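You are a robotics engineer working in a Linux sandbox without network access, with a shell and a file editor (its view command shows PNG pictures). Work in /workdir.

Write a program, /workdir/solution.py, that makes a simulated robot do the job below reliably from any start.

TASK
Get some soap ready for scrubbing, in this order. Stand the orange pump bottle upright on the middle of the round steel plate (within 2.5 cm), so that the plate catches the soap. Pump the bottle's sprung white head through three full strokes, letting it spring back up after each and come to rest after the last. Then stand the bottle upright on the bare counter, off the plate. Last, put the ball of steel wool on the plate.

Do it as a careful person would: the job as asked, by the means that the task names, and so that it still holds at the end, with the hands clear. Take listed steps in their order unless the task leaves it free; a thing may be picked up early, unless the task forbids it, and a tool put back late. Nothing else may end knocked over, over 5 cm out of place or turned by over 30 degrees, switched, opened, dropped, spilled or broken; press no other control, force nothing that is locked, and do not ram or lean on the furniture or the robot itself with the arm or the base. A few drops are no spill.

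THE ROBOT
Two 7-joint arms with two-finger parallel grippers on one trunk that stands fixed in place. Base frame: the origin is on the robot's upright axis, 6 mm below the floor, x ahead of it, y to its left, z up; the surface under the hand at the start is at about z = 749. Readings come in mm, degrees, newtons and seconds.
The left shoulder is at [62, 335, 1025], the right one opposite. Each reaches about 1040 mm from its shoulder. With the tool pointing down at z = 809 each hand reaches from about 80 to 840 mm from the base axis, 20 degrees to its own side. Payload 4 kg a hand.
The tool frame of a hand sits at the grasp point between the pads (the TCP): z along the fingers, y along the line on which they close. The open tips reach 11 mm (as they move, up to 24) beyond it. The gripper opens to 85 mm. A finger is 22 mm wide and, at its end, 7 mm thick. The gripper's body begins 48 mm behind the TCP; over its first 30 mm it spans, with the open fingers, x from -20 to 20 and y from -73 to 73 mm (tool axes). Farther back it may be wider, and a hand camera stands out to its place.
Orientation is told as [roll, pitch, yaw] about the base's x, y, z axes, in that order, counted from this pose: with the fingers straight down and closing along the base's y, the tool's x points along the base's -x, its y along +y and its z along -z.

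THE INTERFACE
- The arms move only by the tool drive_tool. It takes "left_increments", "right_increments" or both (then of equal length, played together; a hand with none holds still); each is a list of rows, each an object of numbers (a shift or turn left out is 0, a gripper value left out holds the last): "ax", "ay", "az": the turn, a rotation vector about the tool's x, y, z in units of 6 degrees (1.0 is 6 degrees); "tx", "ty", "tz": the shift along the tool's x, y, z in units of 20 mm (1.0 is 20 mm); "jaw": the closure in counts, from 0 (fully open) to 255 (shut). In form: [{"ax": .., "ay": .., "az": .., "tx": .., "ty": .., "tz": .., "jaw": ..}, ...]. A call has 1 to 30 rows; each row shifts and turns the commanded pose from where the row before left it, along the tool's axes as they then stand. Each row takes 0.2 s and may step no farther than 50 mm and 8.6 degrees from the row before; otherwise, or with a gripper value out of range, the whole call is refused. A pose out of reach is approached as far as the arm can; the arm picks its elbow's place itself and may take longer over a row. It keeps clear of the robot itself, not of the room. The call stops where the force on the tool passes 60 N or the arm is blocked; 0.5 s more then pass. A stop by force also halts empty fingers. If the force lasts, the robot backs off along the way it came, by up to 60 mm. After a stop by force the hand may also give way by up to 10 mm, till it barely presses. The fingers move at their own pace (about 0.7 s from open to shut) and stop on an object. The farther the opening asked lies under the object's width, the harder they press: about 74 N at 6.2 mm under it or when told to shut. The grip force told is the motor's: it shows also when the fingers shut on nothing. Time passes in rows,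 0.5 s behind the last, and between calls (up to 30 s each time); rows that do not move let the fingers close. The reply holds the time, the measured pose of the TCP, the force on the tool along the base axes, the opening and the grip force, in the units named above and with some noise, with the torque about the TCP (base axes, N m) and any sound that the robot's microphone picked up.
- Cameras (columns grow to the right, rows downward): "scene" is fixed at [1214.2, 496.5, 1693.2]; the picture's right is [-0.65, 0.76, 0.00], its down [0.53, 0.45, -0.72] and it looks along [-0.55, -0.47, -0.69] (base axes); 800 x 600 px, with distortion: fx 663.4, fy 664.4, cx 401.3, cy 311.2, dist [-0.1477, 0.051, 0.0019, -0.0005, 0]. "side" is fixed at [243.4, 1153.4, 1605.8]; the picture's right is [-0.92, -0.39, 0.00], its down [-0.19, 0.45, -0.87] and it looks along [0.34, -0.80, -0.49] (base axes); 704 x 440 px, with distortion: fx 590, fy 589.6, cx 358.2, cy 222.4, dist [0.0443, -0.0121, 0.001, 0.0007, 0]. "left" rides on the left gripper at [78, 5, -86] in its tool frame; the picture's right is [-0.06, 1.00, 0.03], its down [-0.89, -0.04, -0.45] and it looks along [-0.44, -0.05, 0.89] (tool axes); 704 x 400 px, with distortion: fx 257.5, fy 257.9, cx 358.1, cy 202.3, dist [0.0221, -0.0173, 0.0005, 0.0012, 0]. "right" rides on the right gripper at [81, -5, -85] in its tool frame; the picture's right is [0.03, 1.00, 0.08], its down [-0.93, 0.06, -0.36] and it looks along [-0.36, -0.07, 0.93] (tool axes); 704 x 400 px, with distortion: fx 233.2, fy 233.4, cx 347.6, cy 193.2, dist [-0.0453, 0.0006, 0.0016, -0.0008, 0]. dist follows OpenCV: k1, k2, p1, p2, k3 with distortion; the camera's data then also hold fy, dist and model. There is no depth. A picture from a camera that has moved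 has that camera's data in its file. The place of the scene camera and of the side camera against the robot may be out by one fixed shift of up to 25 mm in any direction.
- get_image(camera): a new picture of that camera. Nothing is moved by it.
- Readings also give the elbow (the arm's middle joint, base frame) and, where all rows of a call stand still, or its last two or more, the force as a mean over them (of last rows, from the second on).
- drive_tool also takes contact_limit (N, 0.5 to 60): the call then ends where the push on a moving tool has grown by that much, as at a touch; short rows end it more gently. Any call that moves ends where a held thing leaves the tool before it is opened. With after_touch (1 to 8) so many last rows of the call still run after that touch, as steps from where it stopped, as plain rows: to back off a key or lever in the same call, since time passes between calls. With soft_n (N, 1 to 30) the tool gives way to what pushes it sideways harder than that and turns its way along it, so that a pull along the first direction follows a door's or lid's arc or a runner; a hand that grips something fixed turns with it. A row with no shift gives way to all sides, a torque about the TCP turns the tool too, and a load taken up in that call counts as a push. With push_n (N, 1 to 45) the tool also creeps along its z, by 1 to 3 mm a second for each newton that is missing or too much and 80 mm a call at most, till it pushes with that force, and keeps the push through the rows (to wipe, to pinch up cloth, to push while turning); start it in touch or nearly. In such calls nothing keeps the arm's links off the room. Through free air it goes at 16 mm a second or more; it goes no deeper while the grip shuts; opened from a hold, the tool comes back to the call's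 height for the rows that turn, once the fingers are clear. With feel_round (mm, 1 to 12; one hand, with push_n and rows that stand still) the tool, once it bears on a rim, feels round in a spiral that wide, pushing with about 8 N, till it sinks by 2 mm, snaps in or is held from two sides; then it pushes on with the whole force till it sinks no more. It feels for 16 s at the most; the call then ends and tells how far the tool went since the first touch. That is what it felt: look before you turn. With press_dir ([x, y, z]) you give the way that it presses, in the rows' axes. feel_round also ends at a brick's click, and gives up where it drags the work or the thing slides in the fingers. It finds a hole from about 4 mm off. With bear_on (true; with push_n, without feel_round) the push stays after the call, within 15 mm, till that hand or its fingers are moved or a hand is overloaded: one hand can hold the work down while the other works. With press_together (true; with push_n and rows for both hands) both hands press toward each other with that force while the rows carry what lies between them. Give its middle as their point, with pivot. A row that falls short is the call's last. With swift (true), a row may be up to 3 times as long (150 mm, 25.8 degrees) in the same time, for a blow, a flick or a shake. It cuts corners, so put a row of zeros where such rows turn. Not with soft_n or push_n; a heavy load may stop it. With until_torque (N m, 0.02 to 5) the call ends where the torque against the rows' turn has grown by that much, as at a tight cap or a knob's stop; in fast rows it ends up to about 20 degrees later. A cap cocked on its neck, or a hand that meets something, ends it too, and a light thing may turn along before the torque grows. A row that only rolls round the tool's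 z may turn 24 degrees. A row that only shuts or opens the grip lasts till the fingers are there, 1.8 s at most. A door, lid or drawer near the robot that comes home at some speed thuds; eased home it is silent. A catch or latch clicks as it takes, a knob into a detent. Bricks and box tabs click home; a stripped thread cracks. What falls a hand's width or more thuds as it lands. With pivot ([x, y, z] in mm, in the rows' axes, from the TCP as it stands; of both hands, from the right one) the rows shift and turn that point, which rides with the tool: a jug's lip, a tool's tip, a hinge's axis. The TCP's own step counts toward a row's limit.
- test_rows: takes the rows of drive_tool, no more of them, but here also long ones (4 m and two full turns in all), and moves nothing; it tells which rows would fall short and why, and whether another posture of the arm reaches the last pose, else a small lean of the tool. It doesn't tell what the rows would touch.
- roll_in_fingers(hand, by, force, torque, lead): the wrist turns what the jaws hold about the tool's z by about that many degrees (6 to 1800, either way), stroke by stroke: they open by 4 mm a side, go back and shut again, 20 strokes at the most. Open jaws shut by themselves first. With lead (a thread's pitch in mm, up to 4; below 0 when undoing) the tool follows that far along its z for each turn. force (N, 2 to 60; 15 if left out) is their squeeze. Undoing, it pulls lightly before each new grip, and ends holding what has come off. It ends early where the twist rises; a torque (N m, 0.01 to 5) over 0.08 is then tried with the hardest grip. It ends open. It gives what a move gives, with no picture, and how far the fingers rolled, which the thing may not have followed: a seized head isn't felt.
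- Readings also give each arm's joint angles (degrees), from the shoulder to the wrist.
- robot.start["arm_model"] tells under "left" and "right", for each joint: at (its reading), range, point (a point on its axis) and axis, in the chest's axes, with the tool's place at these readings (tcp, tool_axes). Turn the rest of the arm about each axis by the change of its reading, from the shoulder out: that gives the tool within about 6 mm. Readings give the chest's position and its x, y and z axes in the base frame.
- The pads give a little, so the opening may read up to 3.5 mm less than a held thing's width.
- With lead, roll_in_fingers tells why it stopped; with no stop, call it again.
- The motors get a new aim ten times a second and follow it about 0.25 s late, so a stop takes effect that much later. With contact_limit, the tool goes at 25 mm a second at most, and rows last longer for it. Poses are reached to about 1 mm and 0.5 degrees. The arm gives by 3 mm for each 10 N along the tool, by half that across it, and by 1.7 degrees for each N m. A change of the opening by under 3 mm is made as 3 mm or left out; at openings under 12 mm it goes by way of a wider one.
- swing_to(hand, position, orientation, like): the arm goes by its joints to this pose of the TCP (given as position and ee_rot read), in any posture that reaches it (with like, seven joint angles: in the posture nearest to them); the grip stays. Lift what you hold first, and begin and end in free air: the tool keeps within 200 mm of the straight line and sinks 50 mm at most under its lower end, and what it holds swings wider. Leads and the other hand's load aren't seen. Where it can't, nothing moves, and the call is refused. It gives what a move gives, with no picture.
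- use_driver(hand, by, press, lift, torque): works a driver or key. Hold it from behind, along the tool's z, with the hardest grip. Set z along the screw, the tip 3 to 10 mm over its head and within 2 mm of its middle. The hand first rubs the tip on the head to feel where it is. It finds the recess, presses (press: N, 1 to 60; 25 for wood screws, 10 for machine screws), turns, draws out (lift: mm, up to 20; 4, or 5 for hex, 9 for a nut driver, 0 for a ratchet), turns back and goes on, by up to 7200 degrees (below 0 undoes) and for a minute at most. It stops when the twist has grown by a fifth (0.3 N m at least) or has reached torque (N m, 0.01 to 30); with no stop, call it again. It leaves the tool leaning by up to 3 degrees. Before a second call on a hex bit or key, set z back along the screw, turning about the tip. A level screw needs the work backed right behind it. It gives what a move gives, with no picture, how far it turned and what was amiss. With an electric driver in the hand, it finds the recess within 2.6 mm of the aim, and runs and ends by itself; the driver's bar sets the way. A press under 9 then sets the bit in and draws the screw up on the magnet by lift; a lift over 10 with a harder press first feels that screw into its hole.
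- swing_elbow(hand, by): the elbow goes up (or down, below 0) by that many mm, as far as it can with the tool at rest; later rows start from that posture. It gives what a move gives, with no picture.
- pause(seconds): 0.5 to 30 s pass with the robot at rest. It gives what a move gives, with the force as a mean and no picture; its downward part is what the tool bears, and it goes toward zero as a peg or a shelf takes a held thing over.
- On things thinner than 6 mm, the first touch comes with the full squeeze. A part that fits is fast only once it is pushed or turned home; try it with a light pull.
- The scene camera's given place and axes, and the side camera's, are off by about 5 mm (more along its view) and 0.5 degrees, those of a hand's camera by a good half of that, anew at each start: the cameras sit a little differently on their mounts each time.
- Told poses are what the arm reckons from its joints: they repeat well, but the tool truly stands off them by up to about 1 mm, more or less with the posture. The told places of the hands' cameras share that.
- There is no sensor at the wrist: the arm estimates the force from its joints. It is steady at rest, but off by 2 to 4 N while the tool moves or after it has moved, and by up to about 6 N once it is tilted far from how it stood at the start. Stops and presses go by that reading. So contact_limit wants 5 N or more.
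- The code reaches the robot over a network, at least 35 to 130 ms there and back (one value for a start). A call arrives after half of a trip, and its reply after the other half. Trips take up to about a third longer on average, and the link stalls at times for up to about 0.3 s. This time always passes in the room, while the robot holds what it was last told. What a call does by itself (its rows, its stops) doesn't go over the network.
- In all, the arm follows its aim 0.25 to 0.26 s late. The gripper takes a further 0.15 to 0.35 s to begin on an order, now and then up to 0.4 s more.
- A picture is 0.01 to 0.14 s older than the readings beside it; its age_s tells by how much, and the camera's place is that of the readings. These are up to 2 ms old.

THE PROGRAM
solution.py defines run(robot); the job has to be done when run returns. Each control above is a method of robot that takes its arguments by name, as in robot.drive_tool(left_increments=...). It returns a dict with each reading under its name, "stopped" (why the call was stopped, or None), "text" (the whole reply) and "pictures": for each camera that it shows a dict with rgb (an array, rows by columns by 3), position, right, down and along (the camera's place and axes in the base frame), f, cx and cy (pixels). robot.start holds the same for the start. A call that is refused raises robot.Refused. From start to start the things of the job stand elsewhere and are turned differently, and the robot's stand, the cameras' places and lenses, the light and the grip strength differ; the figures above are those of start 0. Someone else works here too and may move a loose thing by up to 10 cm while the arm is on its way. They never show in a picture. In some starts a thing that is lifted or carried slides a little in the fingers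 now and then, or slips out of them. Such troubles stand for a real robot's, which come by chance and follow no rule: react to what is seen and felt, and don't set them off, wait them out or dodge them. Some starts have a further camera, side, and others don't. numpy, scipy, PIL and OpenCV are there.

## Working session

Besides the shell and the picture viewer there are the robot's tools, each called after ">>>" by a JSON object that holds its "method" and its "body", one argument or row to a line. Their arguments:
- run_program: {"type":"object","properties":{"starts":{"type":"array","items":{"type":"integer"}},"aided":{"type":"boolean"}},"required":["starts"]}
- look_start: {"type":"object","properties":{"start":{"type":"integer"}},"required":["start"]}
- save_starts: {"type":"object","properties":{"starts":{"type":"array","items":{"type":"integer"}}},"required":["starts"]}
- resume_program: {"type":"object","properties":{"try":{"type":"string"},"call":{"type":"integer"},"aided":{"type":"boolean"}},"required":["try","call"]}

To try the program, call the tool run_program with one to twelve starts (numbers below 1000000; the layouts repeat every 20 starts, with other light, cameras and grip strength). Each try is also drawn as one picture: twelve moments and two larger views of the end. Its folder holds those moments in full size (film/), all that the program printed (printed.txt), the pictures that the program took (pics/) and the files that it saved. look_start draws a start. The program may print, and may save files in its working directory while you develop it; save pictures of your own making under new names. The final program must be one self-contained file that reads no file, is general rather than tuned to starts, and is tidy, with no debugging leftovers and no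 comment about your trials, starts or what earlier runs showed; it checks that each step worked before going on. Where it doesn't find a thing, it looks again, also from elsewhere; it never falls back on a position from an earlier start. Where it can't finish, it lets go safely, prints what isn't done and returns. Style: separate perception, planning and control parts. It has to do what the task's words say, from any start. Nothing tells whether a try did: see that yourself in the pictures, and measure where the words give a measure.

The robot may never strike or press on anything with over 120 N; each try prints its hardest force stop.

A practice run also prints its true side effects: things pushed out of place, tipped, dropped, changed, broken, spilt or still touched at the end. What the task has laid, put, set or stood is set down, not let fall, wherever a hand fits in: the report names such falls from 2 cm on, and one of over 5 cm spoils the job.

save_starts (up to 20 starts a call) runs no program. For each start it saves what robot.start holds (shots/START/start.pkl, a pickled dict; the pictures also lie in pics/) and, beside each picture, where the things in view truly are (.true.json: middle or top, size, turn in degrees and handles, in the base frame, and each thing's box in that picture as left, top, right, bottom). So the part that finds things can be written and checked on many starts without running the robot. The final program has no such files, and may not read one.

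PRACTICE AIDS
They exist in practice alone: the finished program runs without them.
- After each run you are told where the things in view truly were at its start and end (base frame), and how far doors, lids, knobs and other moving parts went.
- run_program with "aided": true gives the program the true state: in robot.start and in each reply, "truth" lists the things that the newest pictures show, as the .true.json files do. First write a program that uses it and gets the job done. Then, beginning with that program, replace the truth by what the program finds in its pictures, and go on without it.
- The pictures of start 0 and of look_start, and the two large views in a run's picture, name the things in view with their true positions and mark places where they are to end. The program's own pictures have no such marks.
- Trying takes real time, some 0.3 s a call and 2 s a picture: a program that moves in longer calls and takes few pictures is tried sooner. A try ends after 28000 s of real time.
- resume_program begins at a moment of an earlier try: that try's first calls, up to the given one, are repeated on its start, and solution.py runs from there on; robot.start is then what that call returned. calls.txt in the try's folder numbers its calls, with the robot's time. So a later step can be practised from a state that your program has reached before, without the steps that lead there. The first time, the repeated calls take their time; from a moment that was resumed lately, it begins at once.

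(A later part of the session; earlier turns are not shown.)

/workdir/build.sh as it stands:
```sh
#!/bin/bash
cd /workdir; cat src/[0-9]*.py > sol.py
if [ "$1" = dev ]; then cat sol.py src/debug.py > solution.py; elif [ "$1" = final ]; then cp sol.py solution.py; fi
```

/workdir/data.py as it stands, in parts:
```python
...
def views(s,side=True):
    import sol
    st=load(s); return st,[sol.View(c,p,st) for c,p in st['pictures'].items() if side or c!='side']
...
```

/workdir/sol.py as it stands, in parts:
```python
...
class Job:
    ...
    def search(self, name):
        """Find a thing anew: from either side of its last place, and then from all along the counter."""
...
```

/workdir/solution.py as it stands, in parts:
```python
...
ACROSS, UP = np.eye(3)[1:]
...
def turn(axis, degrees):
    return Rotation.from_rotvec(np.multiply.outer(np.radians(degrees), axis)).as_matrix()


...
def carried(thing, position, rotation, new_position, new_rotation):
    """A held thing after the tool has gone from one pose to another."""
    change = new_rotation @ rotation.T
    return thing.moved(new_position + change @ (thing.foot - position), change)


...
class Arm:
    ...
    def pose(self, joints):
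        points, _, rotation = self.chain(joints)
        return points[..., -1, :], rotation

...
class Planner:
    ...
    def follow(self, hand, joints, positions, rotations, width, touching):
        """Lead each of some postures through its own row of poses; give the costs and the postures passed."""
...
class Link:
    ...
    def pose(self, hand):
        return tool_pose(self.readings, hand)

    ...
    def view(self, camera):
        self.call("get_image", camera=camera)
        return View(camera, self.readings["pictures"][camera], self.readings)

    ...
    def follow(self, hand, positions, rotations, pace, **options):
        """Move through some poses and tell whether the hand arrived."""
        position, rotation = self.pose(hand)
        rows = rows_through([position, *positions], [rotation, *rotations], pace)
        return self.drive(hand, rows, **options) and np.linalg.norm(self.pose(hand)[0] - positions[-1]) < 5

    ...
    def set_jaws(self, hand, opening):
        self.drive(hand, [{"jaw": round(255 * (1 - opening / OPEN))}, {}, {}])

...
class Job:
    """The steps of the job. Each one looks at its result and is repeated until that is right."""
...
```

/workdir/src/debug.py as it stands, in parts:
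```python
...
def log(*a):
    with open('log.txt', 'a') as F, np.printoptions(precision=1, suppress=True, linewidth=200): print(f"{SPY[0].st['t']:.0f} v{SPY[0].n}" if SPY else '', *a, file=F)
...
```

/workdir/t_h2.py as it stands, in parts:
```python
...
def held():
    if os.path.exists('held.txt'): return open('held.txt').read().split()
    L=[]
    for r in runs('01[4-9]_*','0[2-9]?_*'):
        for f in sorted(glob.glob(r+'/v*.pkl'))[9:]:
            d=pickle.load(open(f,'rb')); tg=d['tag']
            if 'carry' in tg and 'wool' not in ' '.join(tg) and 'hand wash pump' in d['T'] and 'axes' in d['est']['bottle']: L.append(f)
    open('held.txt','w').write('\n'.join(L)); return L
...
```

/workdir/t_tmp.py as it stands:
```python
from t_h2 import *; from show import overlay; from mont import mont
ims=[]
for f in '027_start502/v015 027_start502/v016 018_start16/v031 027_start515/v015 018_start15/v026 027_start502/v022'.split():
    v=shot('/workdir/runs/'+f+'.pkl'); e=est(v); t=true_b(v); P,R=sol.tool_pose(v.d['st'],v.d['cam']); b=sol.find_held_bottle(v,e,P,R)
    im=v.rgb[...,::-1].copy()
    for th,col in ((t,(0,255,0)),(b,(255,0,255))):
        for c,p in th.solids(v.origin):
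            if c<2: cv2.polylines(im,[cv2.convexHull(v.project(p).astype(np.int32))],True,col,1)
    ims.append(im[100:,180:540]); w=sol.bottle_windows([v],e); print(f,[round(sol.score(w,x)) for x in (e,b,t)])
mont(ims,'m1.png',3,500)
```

View /workdir/m1.png

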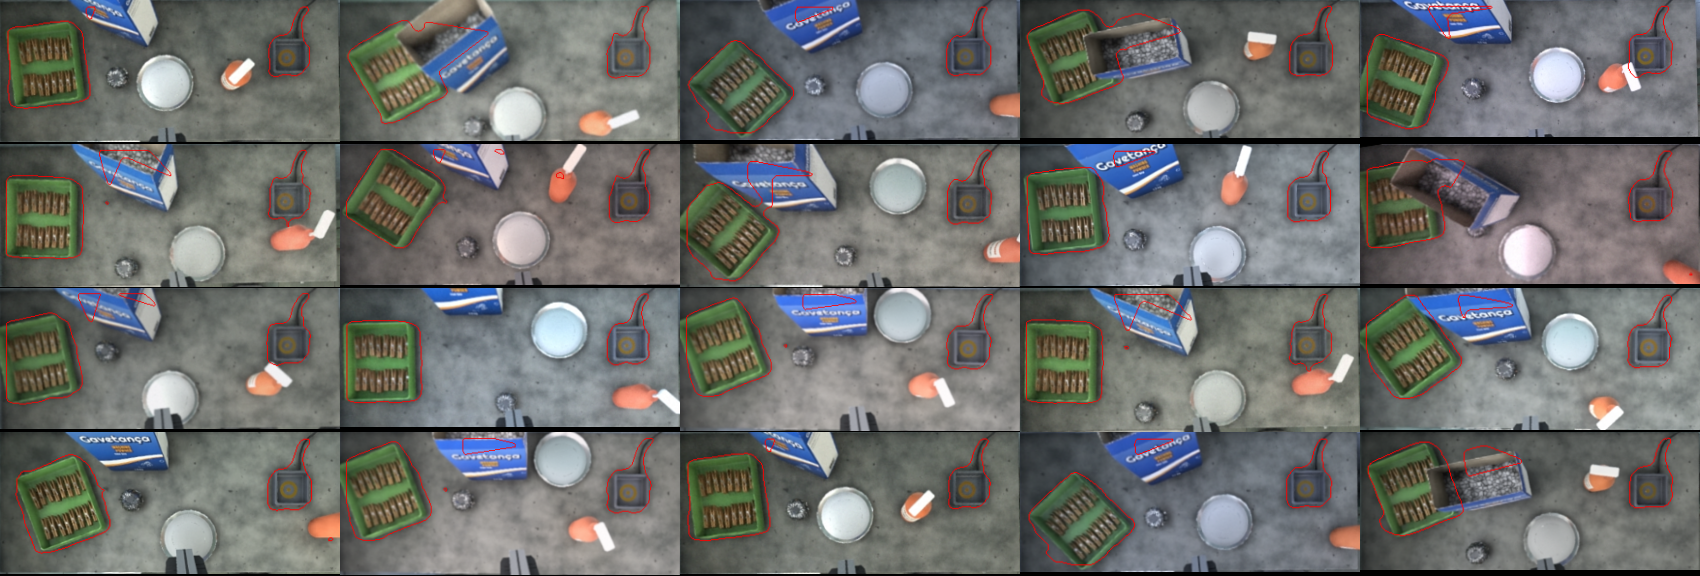

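```bash
cd /workdir && export OMP_NUM_THREADS=1 && sed -i '1s/$/; import cv2/' t_tmp.py && python3 t_tmp.py
```

```text
027_start502/v015 [-149, 711, 373]
027_start502/v016 [509, 524, 505]
018_start16/v031 [1507, 1870, 1841]
027_start515/v015 [891, 1728, 1596]
018_start15/v026 [243, 1004, 621]
027_start502/v022 [1655, 1724, 1568]
```

View /workdir/m1.png

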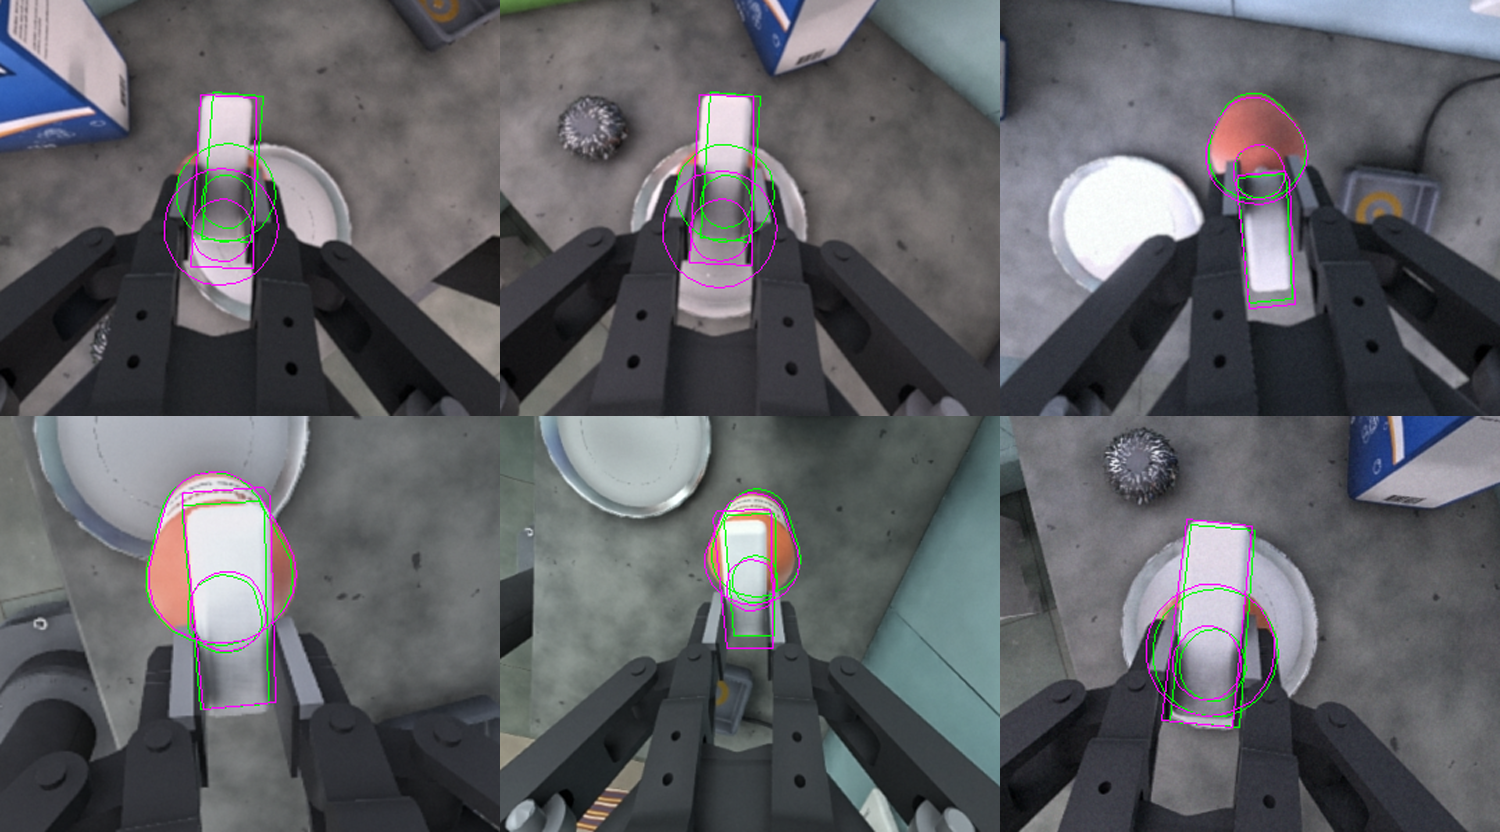

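```bash
cd /workdir; grep "  drv" runs/027_start502/log.txt | awk '$5==1' | sed -n 1,34p | cut -c1-120; echo; grep -n -B6 -A4 "lower -> False" runs/027_start502/log.txt | cut -c1-150; grep -h "mean" runs/027_start502/calls.txt | head -3 | cut -c1-300
```

```text
63 v11   drv l 1 [688.3, -70.7, 1104.5] [-0.5, 0.7, 1.7] 61.9 0.1 -0.0 0
86 v16   drv l 1 [711.3, -136.8, 1073.0] [-0.1, 2.4, -1.3] 22.9 89.7 -0.0 13
123 v18   drv r 1 [734.2, -129.7, 1113.6] [-2.0, 0.2, 0.4] 62.4 0.1 -0.0 0
138 v22   drv r 1 [668.7, 77.6, 1075.5] [-0.8, 0.1, -3.2] 22.9 89.9 -0.0 0
157 v23   drv l 1 [652.5, 83.2, 1127.3] [-1.4, 1.8, 0.0] 0.0 71.9 -0.0 0
161 v26   drv l 1 [663.9, 82.2, 1078.8] [-1.7, -0.8, 0.4] 0.0 71.8 -0.0 0
162 v26   drv l 1 [664.0, 82.2, 1077.0] [-1.7, -0.1, 0.2] 0.0 71.9 -0.0 0
163 v26   drv l 1 [664.2, 82.2, 1074.6] [-1.9, -0.4, -0.3] 0.0 71.8 -0.0 0
164 v26   drv l 1 [663.9, 82.1, 1072.2] [-1.3, -0.3, 0.6] 0.0 72.3 -0.0 0
164 v26   drv l 1 [664.0, 82.1, 1069.5] [-2.0, 0.9, 0.8] 0.0 71.2 -0.0 0
165 v26   drv l 1 [663.8, 82.4, 1066.9] [-1.6, 0.3, 0.5] 0.0 71.8 -0.0 0
166 v26   drv l 1 [664.0, 82.0, 1064.1] [-0.9, -0.1, 0.7] 0.0 79.1 1.4 0
168 v26   drv l 1 [663.9, 82.1, 1062.0] [-1.2, -0.3, 1.5] 0.0 80.0 3.6 0
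168 v26   drv l 1 [663.9, 82.1, 1059.9] [-0.5, -1.0, 2.2] 0.0 79.7 5.6 0
169 v26   drv l 1 [663.9, 82.1, 1057.6] [0.2, 0.1, 1.8] 0.0 79.8 7.6 0
170 v26   drv l 1 [663.9, 82.1, 1055.6] [0.4, 0.4, 3.2] 0.0 79.9 9.7 0
170 v26   drv l 1 [663.6, 82.2, 1054.2] [-1.3, 0.2, 3.2] 0.0 79.5 11.2 0
171 v26   drv l 1 [663.8, 82.2, 1051.0] [-1.3, 0.6, 4.6] 0.0 79.8 14.1 0
172 v26   drv l 1 [663.9, 82.2, 1049.5] [-1.7, -1.0, 5.1] 0.0 79.9 15.7 0
173 v26   drv l 1 [664.0, 82.4, 1048.3] [-1.8, 0.2, 6.3] 0.0 80.0 16.8 0
174 v26   drv l 1 [664.0, 82.4, 1048.2] [-1.6, -0.1, 8.4] 0.0 79.3 16.8 0
174 v26   drv l 1 [664.0, 82.4, 1048.2] [-2.6, 0.3, 10.8] 0.0 78.8 16.8 0
175 v26   drv l 1 [663.9, 82.4, 1048.1] [-2.7, 1.5, 14.1] 0.0 79.7 16.8 0
176 v26   drv l 1 [663.9, 82.4, 1048.1] [-3.3, 1.8, 16.3] 0.0 79.7 16.8 0
176 v26   drv l 1 [663.9, 82.4, 1048.1] [-4.0, 2.1, 19.8] 0.0 80.0 16.8 0
177 v26   drv l 1 [663.9, 82.4, 1048.0] [-4.1, 2.3, 21.9] 0.0 79.2 16.8 0
178 v26   drv l 1 [663.9, 82.4, 1048.0] [-4.6, 2.7, 25.0] 0.0 80.0 16.8 0
179 v26   drv l 1 [663.9, 82.4, 1048.0] [-5.4, 3.1, 27.2] 0.0 79.4 16.8 0
180 v26   drv l 1 [663.9, 82.4, 1048.0] [-5.2, 3.3, 30.2] 0.0 79.3 16.8 0
180 v26   drv l 1 [664.0, 82.4, 1048.0] [-7.0, 2.9, 33.9] 0.0 79.6 16.8 0
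181 v26   drv l 1 [664.0, 82.4, 1048.0] [-7.6, 3.4, 34.1] 0.0 79.5 16.8 0
182 v26   drv l 1 [664.0, 82.3, 1047.9] [-8.8, 3.4, 38.8] 0.0 79.5 16.8 0
187 v26   drv l 1 [664.2, 82.0, 1081.4] [-1.0, -0.4, -0.2] 0.0 70.9 -0.0 0
191 v27   drv l 1 [663.9, 82.1, 1078.9] [-1.0, 0.3, 1.5] 0.0 70.9 -0.0 0

49-80 v16 carry [ 706.4 -130.5  859. ] turn -25 cost 0.5 (0.1s)
50-85 v16   drv l 19 [711.3, -136.8, 1072.6] [-0.1, 1.2, -1.5] 22.9 89.4 -0.0 13
51-86 v16   drv l 1 [711.3, -136.8, 1073.0] [-0.1, 2.4, -1.3] 22.9 89.7 -0.0 13
52-87 v16   drv l 4 [712.2, -137.0, 1056.7] [-1.7, 1.2, -0.6] 22.9 90.0 -0.0 13
53-91 v16   drv l 21 [712.5, -136.5, 1047.9] [0.0, 3.1, 3.8] 22.9 90.2 7.9 13
54-91 v16 STOPPED drive_tool stopped in row 15 (left hand): the force on the tool changed by as much as was asked; the commanded pose now l
55:91 v16 lower -> False (0.0s)
56-94 v16   drv l 3 [712.0, -136.7, 1051.9] [-1.4, 1.6, 0.0] 62.4 0.0 -0.0 0
57-96 v16   drv l 8 [653.4, -109.3, 1115.5] [0.2, 0.8, 1.2] 62.4 0.0 -0.0 0
58-96 v16 viewpoint left tilt 30 cost 9.5 span 0 [45. 23.  0. 32. -1. 96.  1.] (0.2s)
59-104 v17 viewpoint left tilt 30 cost 9.7 span 0 [ 27.  30.   1.  19.  -0. 101.  14.] (0.2s)
```

```bash
cd /workdir && python3 - <<'E'
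import glob,re,numpy as np
np.set_printoptions(precision=1,suppress=True,linewidth=200)
A=[];S=[]
for f in sorted(glob.glob('runs/02[2-7]_*/log.txt')):
    seq=[]
    for l in open(f):
        m=re.search(r'drv (\w) (\d+) \[(.*?)\] \[(.*?)\] (\S+) (\S+) (\S+)',l)
        if not m: continue
        if m[2]=='1' and float(m[5])<5: seq.append((eval(m[3])[2],eval(m[4])[2]))
        else:
            if len(seq)>9: s=np.array(seq); A.append(s[1:6,1]-s[0,1]); S.append(np.diff(s[:6,0]))
            seq=[]
A=np.array(A);print(len(A));print(np.percentile(A,[0,5,50,95,100],axis=0)); print(np.percentile(np.diff(A,axis=1),[0,5,50,95,100],axis=0)); print(np.percentile(S,[0,5,50,95,100],axis=0))
E
for r in runs/026_*; do grep -B4 -A1 "lower ->" $r/log.txt | head -6| cut -c1-100; echo; done | head -40
```

```text
93
[[-0.9 -2.  -1.9 -2.1 -1.6]
 [-0.6 -0.7 -0.7 -0.8 -0.6]
 [ 0.3  0.4  0.6  0.7  0.7]
 [ 1.6  2.2  2.1  2.3  2.9]
 [ 3.1  3.2  3.1  3.2  5.4]]
[[-2.2 -1.9 -1.9 -2.6]
 [-0.6 -1.2 -1.1 -1. ]
 [ 0.3  0.   0.   0.2]
 [ 1.6  1.2  1.3  1.7]
 [ 2.   1.8  2.4  3.7]]
[[-3.9 -3.4 -3.6 -4.  -3.5]
 [-3.3 -3.  -3.1 -3.3 -3. ]
 [-2.5 -2.4 -2.5 -2.5 -2.4]
 [-1.9 -1.9 -2.  -1.8 -1.4]
 [-1.2 -1.6 -1.7  0.  -0.2]]
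81 v15 track plate [644.5 -58.8 697.2] 0 err [3.5 2.2 0.2] 0 q 50 (0.0s)
82 v15   drv r 1 [642.5, -59.4, 901.6] [-0.5, -0.6, -4.8] 20.4 61.2 -0.0 2
83 v15   drv r 3 [642.9, -58.9, 890.3] [-0.4, -1.7, -4.0] 20.4 60.6 -0.0 2
88 v15   drv r 21 [644.2, -59.1, 864.9] [-0.4, 0.4, -4.2] 20.4 60.7 -0.0 2
88 v15 lower -> True (0.0s)
90 v15   drv r 3 [643.9, -59.0, 865.1] [0.5, -0.6, 0.7] 62.5 0.0 -0.0 0

74 v15 track plate [641.7 -60.1 697.4] 0 err [0.7 0.9 0.4] 0 q 45 (0.0s)
75 v15   drv r 1 [641.9, -62.7, 898.0] [0.0, 1.5, -4.7] 20.4 86.5 -0.0 0
77 v15   drv r 4 [642.0, -63.3, 881.8] [0.4, 1.7, -3.8] 20.4 87.0 -0.0 0
82 v15   drv r 21 [641.8, -63.1, 857.9] [-1.1, -0.1, -2.2] 20.4 86.9 -0.0 0
82 v15 lower -> True (0.0s)
83 v15   drv r 3 [641.6, -62.9, 857.0] [0.9, 1.1, -2.4] 62.0 0.1 -0.0 0

83 v15 track plate [660.6  79.6 858.2] 0 err [-1.4  5.6 -0.8] 0 q 36 (0.0s)
84 v15   drv l 1 [661.9, 79.0, 1072.3] [0.7, -0.4, -2.8] 22.8 87.0 -0.0 0
85 v15   drv l 4 [661.9, 79.3, 1056.7] [-0.7, 1.7, -0.1] 22.8 86.5 -0.0 1
90 v15   drv l 21 [661.8, 79.6, 1034.5] [1.0, 0.6, 2.4] 22.8 86.7 -0.0 1
90 v15 lower -> True (0.0s)
93 v15   drv l 3 [661.9, 79.8, 1034.4] [0.8, 1.2, 1.1] 62.7 0.1 -0.0 0

115 v17   drv r 1 [613.9, 28.5, 859.1] [-1.0, 1.1, -6.8] 20.0 71.5 -0.0 3
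116 v17   drv r 4 [614.1, 28.7, 842.2] [-0.8, 2.5, -5.4] 20.0 71.6 -0.0 3
122 v17   drv r 21 [613.4, 29.0, 820.2] [-0.7, 1.2, -3.3] 20.0 71.4 -0.0 2
122 v17 STOPPED drive_tool stopped in row 21 (right hand): the force on the tool changed by as much 
122 v17 lower -> True (0.0s)
123 v17   drv r 3 [613.1, 28.2, 820.2] [-0.3, 1.6, -0.6] 61.6 0.1 -0.0 0

113 v17 track plate [592.9  23.8 771. ] 0 err [-2.1  2.8 -0. ] 0 q 49 (0.0s)
114 v17   drv r 1 [591.8, 23.4, 988.2] [-0.7, -0.2, -7.6] 22.8 58.7 -0.0 1
116 v17   drv r 3 [592.4, 23.5, 975.9] [-0.6, -0.4, -6.7] 22.8 58.7 -0.0 1
120 v17   drv r 21 [592.1, 24.1, 950.5] [0.0, -0.1, -5.9] 22.8 58.9 -0.0 1
120 v17 lower -> True (0.0s)
122 v17   drv r 3 [591.9, 24.2, 950.8] [-0.3, -1.1, -1.6] 61.6 0.0 -0.0 0

76 v15 track plate [ 712.8 -219.7  752.1] 0 err [-0.2  0.3  0.1] 0 q 45 (0.0s)
77 v15   drv r 1 [713.6, -218.0, 951.6] [-0.3, -1.0, -1.2] 20.4 80.6 -0.0 2
79 v15   drv r 3 [714.2, -217.9, 938.8] [0.2, -0.5, -1.2] 20.4 80.3 -0.0 2
83 v15   drv r 21 [713.7, -218.7, 912.8] [-0.5, -1.5, -1.5] 20.4 80.9 -0.0 2
83 v15 lower -> True (0.0s)
```

```bash
cd /workdir && cat src/3_things.py; cat hook_stale.py hook_tip.py rep.py
```

```text
def log_colour(view, points, sigma=1.0):
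    return np.log(blur(view.sample(view.rgb, points), sigma) + 12)


def tone(logs):
    """Brightness and two colour contrasts; in logarithms, a colour cast only shifts them."""
    return logs @ np.array([[1 / 3, 1, -0.5], [1 / 3, 0, 1], [1 / 3, -1, -0.5]], np.float32)


def seen_well(view, points, border):
    return cv2.erode(view.sees(points).astype(np.uint8), round_kernel(border)).astype(np.float32)


def counter_edges(views, grid):
    """Per view, the slopes of the colour along the grid's columns and rows, and where they are valid."""
    for view in views:
        along_y, along_x = np.gradient(tone(log_colour(view, grid)) * (1, 2.5, 2.5), axis=(0, 1))
        yield along_x, along_y, seen_well(view, grid, 4) * (1.0 if view.on_hand else 0.5)


def room_direction(views, bottle):
    """The direction, up to right angles, that most level edges in the room share."""
    votes = np.zeros(180)
    for along_x, along_y, weight in counter_edges(views, plane_grid(bottle.foot, 900, 900, 5)):
        tensor = np.sum((along_x + 1j * along_y) ** 2, axis=-1)
        tensor = blur(tensor.real, 2.5) + 1j * blur(tensor.imag, 2.5)
        strength = np.tanh(np.abs(tensor) / 0.004) * cv2.erode(weight, round_kernel(5))
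        votes += np.histogram(np.degrees(np.angle(tensor)) / 2 % 90, 180, (0, 90), weights=strength)[0]
    return np.argmax(ndimage.gaussian_filter1d(votes, 2, mode="wrap")) / 2 + 0.25


def likeness(views, grid, place):
    """How much each point looks like the usual ground round a place, from 0 to 1."""
    alike, total = np.zeros(grid.shape[:2]), 0.5
    for view in views:
        tones, seen = tone(log_colour(view, grid)), view.sees(grid)
        around = seen & (apart(grid, place) < 130)
        if around.sum() > 300:
            unlike = (tones - np.median(tones[around], axis=0)) / (0.5, 0.1, 0.06)
            alike, total = alike + seen * np.exp(-np.sum(unlike ** 2, axis=-1)), total + seen
    return alike / total


def find_counter(views, bottle):
    """The rectangle of edges round the bottle on which the views agree at the height of its foot."""
    cell = 5
    half_x, half_y = (int(size * bottle.scale / 2 / cell) for size in COUNTER_SIZE)
    best, best_fit = None, 0.0
    for yaw in room_direction(views, bottle) - np.array([90, 180]):
        grid = plane_grid(bottle.foot, 2 * half_x * cell + 150, 2 * half_y * cell + 150, cell, yaw)
        ends, sides, total = 0, 0, 0.5
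        for along_x, along_y, weight in counter_edges(views, grid):
            across = np.linalg.norm(cv2.blur(along_x, (1, 11)), axis=-1)
            lengthwise = np.linalg.norm(cv2.blur(along_y, (11, 1)), axis=-1)
            ends = ends + weight * np.tanh(np.maximum(across - 2 * lengthwise, 0) / 0.1)
            sides = sides + weight * np.tanh(np.maximum(lengthwise - 2 * across, 0) / 0.1)
            total = total + weight
        ends, sides = cv2.blur(ends / total, (1, 2 * half_y)), cv2.blur(sides / total, (2 * half_x, 1))
        near_ends, near_sides = cv2.dilate(ends, np.ones((1, 11))), cv2.dilate(sides, np.ones((5, 1)))
        fit = sum(np.roll(near_ends, side * half_x, 1) + 2 * np.roll(near_sides, side * half_y, 0) for side in (-1, 1))
        fit += 2 * np.roll(cv2.blur(likeness(views, grid, bottle.foot), (21, 2 * half_y)), 12 - half_x, 1)
        fit = blur(fit - 4 * cv2.blur(sides, (1, 2 * half_y - 10)), 2)
        local = (grid - bottle.foot) @ turn(UP, yaw) / cell
        under_bottle = (np.abs(local[..., 0]) < half_x) & (np.abs(local[..., 1]) < half_y)
        fit *= under_bottle & (grid @ turn(UP, yaw)[:, 1] > half_y * cell + 120)
        row, column = np.unravel_index(np.argmax(fit), fit.shape)
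        if fit[row, column] > best_fit:
            left, right = (peak_near(ends[row], column + side * half_x, 9) for side in (-1, 1))
            front, back = (peak_near(sides[:, column], row + side * half_y, 7) for side in (-1, 1))
            middle = (grid[front, left] + grid[back, right]) / 2
            best, best_fit = Counter(middle, yaw, (right - left) * cell, (back - front) * cell), fit[row, column]
    return best


def peak_near(profile, index, spread):
    return np.argmax((profile + 0.03) * np.exp(-0.5 * ((np.arange(len(profile)) - index) / spread) ** 2))


def ring(inner, outer, cell):
    """Weights that average over a ring, and the outward direction at each of them as a complex number."""
    steps = cell * np.arange(-int(outer / cell) - 1, int(outer / cell) + 2)
    offset = steps + 1j * steps[:, None]
    weights = np.clip(np.minimum(np.abs(offset) - inner, outer - np.abs(offset)) / cell + 0.5, 0, 1)
    return weights / weights.sum(), np.exp(1j * np.angle(offset))


def correlate(image, kernel):
    """The sum of products with a kernel round each point; complex numbers multiply as plane vectors."""
    if np.iscomplexobj(kernel):
        return correlate(image.real, kernel.real) + correlate(image.imag, kernel.imag)
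    return cv2.filter2D(image.astype(np.float32), -1, kernel.astype(np.float32), borderType=cv2.BORDER_CONSTANT)


def unhidden(view, grid, things):
    """One where a view shows a grid's points with none of some things in the way, else zero."""
    return seen_well(view, grid, 3) * view.sample(view.free_of(things), grid)


def likeliest(evidence, grid, old, enough):
    """The place on a grid with enough evidence for a thing, or None. In doubt, it lies where it was."""
    place, best = peaks(evidence + (0.45 * enough * (apart(grid, old.foot) < 15) if old else 0), grid, 1, 1)[0]
    return place if best > enough else None


def rim_evidence(views, grid, radii, hiding):
    """For each radius and centre, the share of that circle along which an edge runs, best if brighter inside."""
    cell, signed, unsigned, total = cell_size(grid), 0, 0, 0
    for view in views:
        along_y, along_x = np.gradient(log_colour(view, grid, 0.8).max(axis=-1))
        slope, weight = (along_x + 1j * along_y) / cell, unhidden(view, grid, hiding)
        strength, direction = weight * np.tanh(np.abs(slope) / 0.04), np.exp(1j * np.angle(slope))
        signed, unsigned, total = signed + strength * direction, unsigned + strength * direction ** 2, total + weight
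    evidence = []
    for radius in radii:
        weights, outward = ring(radius - 3, radius + 3, cell)
        match = 2 * correlate(signed, -weights * outward) + correlate(unsigned, weights * outward ** 2)
        evidence.append(match / 3 / (correlate(total, weights) + 0.3))
    return np.array(evidence)


def find_plate(views, grid, scene):
    """The bright circle of the plate's size."""
    old, scale = scene.plate, scene.bottle.scale
    radii = [old.radius] if old else PLATE_RADIUS * scale * np.arange(0.98, 1.08, 0.015)
    evidence = rim_evidence(views, grid + UP * PLATE_RIM * scale, radii, (scene.bottle, scene.wool, scene.carton))
    foot = likeliest(evidence.max(axis=0) * (scene.counter.inset(grid) > 20), grid, old, 0.28)
    return None if foot is None else Plate(foot, radii[np.argmax(evidence.max(axis=(1, 2)))], PLATE_RIM * scale)


def glitter(view, grid):
    """How much each point shows a fine, colourless pattern, from 0 to 1."""
    block = max(5, int(7 * view.focal[0] / np.linalg.norm(grid.mean(axis=(0, 1)) - view.origin))) | 1
    bright = np.log(blur(view.rgb.mean(axis=2), 0.7) + 20)
    fine = view.sample(np.sqrt(np.maximum(cv2.cornerMinEigenVal(bright - blur(bright, 2.5), block), 0)), grid) + 1e-5
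    colour, seen = tone(log_colour(view, grid, 2.0))[..., 1:], view.sees(grid)
    if seen.sum() < 500:
        return np.zeros_like(fine)
    tint = np.linalg.norm(colour - np.median(colour[seen], axis=0), axis=-1)
    return ramp(np.log(fine / np.percentile(fine[seen], 40)), 0.6, 1.4) * ramp(tint, 0.42, 0.27)


def wool_evidence(view, grid):
    return [glitter(view, grid) - 0.6]


def find_wool(views, grid, scene):
    """The round patch of glitter that lies on the counter or on the plate."""
    def moved(by):
        return Wool(scene.resting(foot[:2] + by), radius, height)

    cell, radius, height = cell_size(grid), WOOL_RADIUS * scene.bottle.scale, WOOL_HEIGHT * scene.bottle.scale
    level, tall = grid + UP * 0.55 * height, (scene.bottle, scene.carton)
    weights = [unhidden(view, level, tall) for view in views]
    sparkle, total = sum(weight * glitter(view, level) for weight, view in zip(weights, views)), sum(weights)
    inner, outer = ring(0.3 * radius, radius, cell)[0], ring(radius + 4, radius + 20, cell)[0]
    evidence = (correlate(sparkle, inner) / (correlate(total, inner) + 0.3)
                - correlate(sparkle, outer) / (correlate(total, outer) + 0.01))
    free = [scene.counter.inset(grid) > 10] + [thing.distance(level) > radius / 2 for thing in tall if thing]
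    foot = likeliest(blur(evidence, 2) * np.all(free, axis=0), grid, scene.wool, 0.38)
    if foot is None:
        return None
    windows = [Window(view, foot + UP * height / 2, 3.5 * radius, 1.0, wool_evidence) for view in views]
    return moved(climb(lambda by: score(windows, replace(moved(by), radius=radius + 3)) - 0.2 * by @ by, (6, 6)))


def deep_blue(view, counter):
    """How much bluer than the counter each pixel is, from 0 to 1."""
    blueness = np.log(blur(view.rgb, 0.7) + 12) @ np.float32([-0.5, -0.5, 1])
    grid = counter.grid(10)
    usual = view.sample(blueness, grid)[view.sees(grid)]
    return ramp(blueness - np.median(np.r_[usual, 0]), 0.27, 0.42) * view.visible


def find_carton(views, counter, scale):
    """The tall blue carton: the smallest upright box that holds the blue of all views, with a margin."""
    def changed(by):
        return Carton(guess.foot + (*by[:2], 0), guess.yaw + by[2], guess.size + by[3:])

    def merit(carton):
        return score(windows, carton) - 30 * np.sum((carton.size - size)[:2] ** 2)

    size, grid = np.array(CARTON_SIZE) * (scale, scale, 1), counter.grid(10)
    blue = {view: deep_blue(view, counter) for view in views}
    columns = sum(view.sample(blue[view], grid + UP * height) for view in views for height in (30, 80, 130, 180))
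    foot = peaks(blur(columns, 4), grid, 1, 1)[0][0]
    windows = [Window(view, foot + UP * 120, 280, 3.0, lambda view, points: [view.sample(blue[view], points) - 0.03])
               for view in views]
    fits = []
    for yaw in range(0, 180, 45):
        guess = Carton(foot, yaw, size)
        for step in (20, 8):
            guess = changed(climb(lambda by: merit(changed(by)), step * np.array([1, 1, 1, 0.2, 0.2, 1])))
        fits.append(guess)
    carton = max(fits, key=merit)
    return replace(carton, size=carton.size + (6, 6, 25)) if agreement(windows, carton) > 0.05 else None


def oddness(view, grid, usable):
    """How far each point looks unlike plain counter, by its colour and by sharp edges, from 0 to 1."""
    picture = cv2.medianBlur(view.sample(view.rgb, grid).astype(np.uint8), 3)
    tones = tone(np.log(blur(picture, 0.7) + 12))
    tint = np.linalg.norm(blur(tones[..., 1:], 1) - np.median(tones[usable], axis=0)[1:], axis=-1)
    slope = np.hypot(*np.gradient(tones[..., 0]))
    edges = ramp(slope / np.median(slope[usable]), 3, 5).astype(np.float32)
    return np.maximum(ramp(tint, 0.1, 0.2), cv2.morphologyEx(edges, cv2.MORPH_CLOSE, round_kernel(3)))


def map_clutter(views, scene):
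    """Map all that is neither bare counter nor a known thing; what no view shows counts as clutter too."""
    cell = 3.0
    grid = scene.counter.grid(cell)
    known = [thing for thing in (scene.bottle, scene.plate, scene.wool, scene.carton) if thing is not None]
    open_ground = np.all([scene.counter.inset(grid) > 20] + [thing.distance(grid + UP) > 18 for thing in known], axis=0)
    odd, total = np.full((2, *grid.shape[:2]), 0.1)
    for view in views:
        weight = unhidden(view, grid, known) * open_ground
        if np.count_nonzero(weight) > 2000:
            odd, total = odd + weight * oddness(view, grid, weight > 0), total + weight
    clutter = (blur(odd / total * open_ground, 3) > 0.35) & open_ground
    clutter = ndimage.binary_fill_holes(cv2.morphologyEx(clutter.astype(np.uint8), cv2.MORPH_CLOSE, round_kernel(6)))
    bare = (~(clutter & open_ground)).astype(np.uint8)
    return Clutter(scene.counter, cell, cell * cv2.distanceTransform(bare, cv2.DIST_L2, 5))


def first_sight(views, lowest, highest):
    bottle = find_bottle(views, lowest, highest)
    counter = bottle and find_counter(views, bottle)
    return counter and Scene(counter, bottle)


def survey_scene(views, guess):
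    """All things on the counter. The hands' cameras, whose places are known best, measure the small ones."""
    near = [view for view in views if view.on_hand]
    bottle = size_bottle(near, guess.bottle)
    scene = Scene(find_counter(views, bottle) or guess.counter, bottle)
    grid = scene.counter.grid(2, margin=60)
    scene.carton = find_carton(views, scene.counter, bottle.scale)
    scene.plate = find_plate(near, grid, scene)
    scene.wool = find_wool(near, grid, scene)
    if scene.plate and scene.wool:
        scene.clutter = map_clutter(near, scene)
    return scene


def find_again(views, scene, name):
    """Find a known thing anywhere on the counter, or return None."""
    finders = {"bottle": find_known_bottle, "plate": find_plate, "wool": find_wool}
    return finders[name](views, scene.counter.grid(2, margin=60), scene)


def track(view, scene, name):
    """Find a known thing near its last place in a single view, or return None."""
    thing = getattr(scene, name)
    if name == "bottle":
        too_near_to_fit = thing.fallen and thing.distance(view.origin) < 95
        return best_bottle([view], [thing if too_near_to_fit else slide_bottle([view], scene, thing)], 0.0)
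    grid = plane_grid(np.r_[thing.foot[:2], scene.counter.middle[2]], 130 + thing.radius, 130 + thing.radius, 1.6)
    return (find_plate if name == "plate" else find_wool)([view], grid, scene)



# test only: make the program's belief about the plate or wool stale, as if they had been moved unseen
_take = Job.take
def _stale(s, name, goals):
    rng = s.rng = getattr(s, 'rng', None) or np.random.default_rng(int(s.views[0].rgb.sum())); S = s.scene
    s.count = getattr(s, 'count', set()); first = name not in s.count; s.count.add(name)
    def off(n):
        t = getattr(S, n)
        for _ in range(300):
            p = t.foot + circle(rng.uniform(50, 100), 36)[rng.integers(36)]
            if min(S.distance(p + 5 * UP, (n, 'counter')), S.counter.inset(p)) > t.radius + (5 if n == 'plate' else 30): log('HOOK stale False', n, p - t.foot); setattr(S, n, replace(t, foot=p)); return
    if first and name == 'wool': off('wool')
    r = _take(s, name, goals)
    if first: off('plate')
    return r
Job.take = _stale

_carry = Job.carry
def _tip(s, name, goals, wary):
    rng = np.random.default_rng(int(s.views[0].rgb.sum()))
    s.count = getattr(s, 'count', 0) + 1; hand = s.held.hand
    if name == 'bottle' and s.count == rng.integers(1, 3):
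        p, R = s.link.pose(hand); pl = s.planner(); route = pl.carry(name, replace(s.held, position=p, rotation=R), goals(pl)); b = s.scene.bottle
        P, Rs = route.poses(p - b.foot, R); k = rng.integers(3, 7); s.link.follow(hand, P[1:k], Rs[1:k], 14); s.scene.bottle = carried(b, p, R, *s.link.pose(hand))
        p, R = s.link.pose(hand); d = unit((s.scene.counter.to_base((150, 0, 0)) - p) * (1, 1, 0)) @ turn(UP, rng.uniform(-60, 60))
        s.link.follow(hand, [p - 35 * UP + 70 * d], [turn(np.cross(UP, d), 38) @ R], 10); s.link.set_jaws(hand, 62); log('HOOK tipped False'); return False
    if name == 'wool' and not hasattr(s, 'dropped'):
        s.dropped = 1; p, R = s.link.pose(hand); w = s.scene.wool; d = (s.scene.plate.foot - w.foot) * (1, 1, 0); d -= unit(d) * s.scene.plate.radius * rng.uniform(0.7, 1.1)
        s.link.follow(hand, [p + 35 * UP, p + 35 * UP + d], [R, R], 14); s.scene.wool = carried(w, p, R, *s.link.pose(hand)); s.link.set_jaws(hand, 85); log('HOOK wool False'); return False
    return _carry(s, name, goals, wary)
Job.carry = _tip
import sys,glob,re,pickle,numpy as np
for r in sorted(sum((glob.glob(f'/workdir/runs/{a}*') for a in sys.argv[1:]),[])):
    try: L=open(r+'/log.txt').read().split('\n')
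    except OSError: print(r,'no log'); continue
    P=open(r+'/printed.txt').read(); err={}
    for l in L:
        m=re.search(r'(track|find_again|find_held_bottle|lift \S+) (\w+) .*err \[(.*?)\]',l)
        if m and 'LYING' not in l:
            e=np.array(m[3].split(),float); k=m[2]; err[k]=max(err.get(k,-99),round(float(e[2] if k=='counter' else np.hypot(*e[:2]))))
    now=[float(m[1]) for l in L if (m:=re.search(r'drv .* (-?[\d.]+) \d+$',l))]; pk=[]; top=0
    for x in now:
        top=max(top,x)
        if x<0.5 and top>1.5: pk.append(top); top=0
    print(r[14:],'t',L[-2].split()[0],'done',P.count('Done:'),err,'strokes',pk,'search',sum('find_again' in l for l in L),*[l for l in P.split('\n') if 'because' in l or 'Could not' in l or 'Not done' in l])
    for l in L:
        if (re.search('REFUSED|NONE|False|find_again b',l) and ' v11 find_again' not in l and 'track wool NONE' not in l) or ('STOPPED' in l and not ('as was asked' in l and ' v9 ' in l)): print('     ',l[:130])
```

```bash
cd /workdir && cat > hook_slide.py <<'E'

# test only: regrip the bottle higher and askew without the program knowing, and picture it with all cameras
_bring, _check, _take = Job.bring, Job.check_goal, Job.take
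def _all(s): [s.link.view(c) for c in s.link.robot.start['pictures'] if c != s.held.hand] if COLLECT else 0
COLLECT = True
def take(s, name, goals):
    r = _take(s, name, goals)
    if name != 'bottle' or not r: return r
    if COLLECT: s.link.view(s.held.hand); _all(s)
    rng = s.rng = getattr(s, 'rng', None) or np.random.default_rng(int(s.views[0].rgb.sum())); h = s.held.hand
    if rng.random() < 0.75 and s.scene.bottle.upright:
        p, R = s.link.pose(h); up, sw = rng.uniform(5, 16), rng.choice([-1, 0, 1]) * rng.uniform(5, 11)
        s.link.set_jaws(h, min(s.held.span + 16, 85)); s.link.follow(h, [p + up * UP], [turn(R[:, 1], sw) @ R], 5); s.link.set_jaws(h, 0)
        s.scene.bottle = carried(s.scene.bottle, p, R, *s.link.pose(h)); log('HOOK slide False', round(up), round(sw))
    return r
def check_goal(s, name, goal, wary):
    if name == 'bottle': _all(s)
    return _check(s, name, goal, wary)
Job.take, Job.check_goal = take, check_goal
if COLLECT: Job.pump = Job.lay_wool_on_plate = Job.check_result = lambda s: None
E
./build.sh dev && cat hook_slide.py >> solution.py && python3 -c "import solution" && echo ok
```

```text
ok
```

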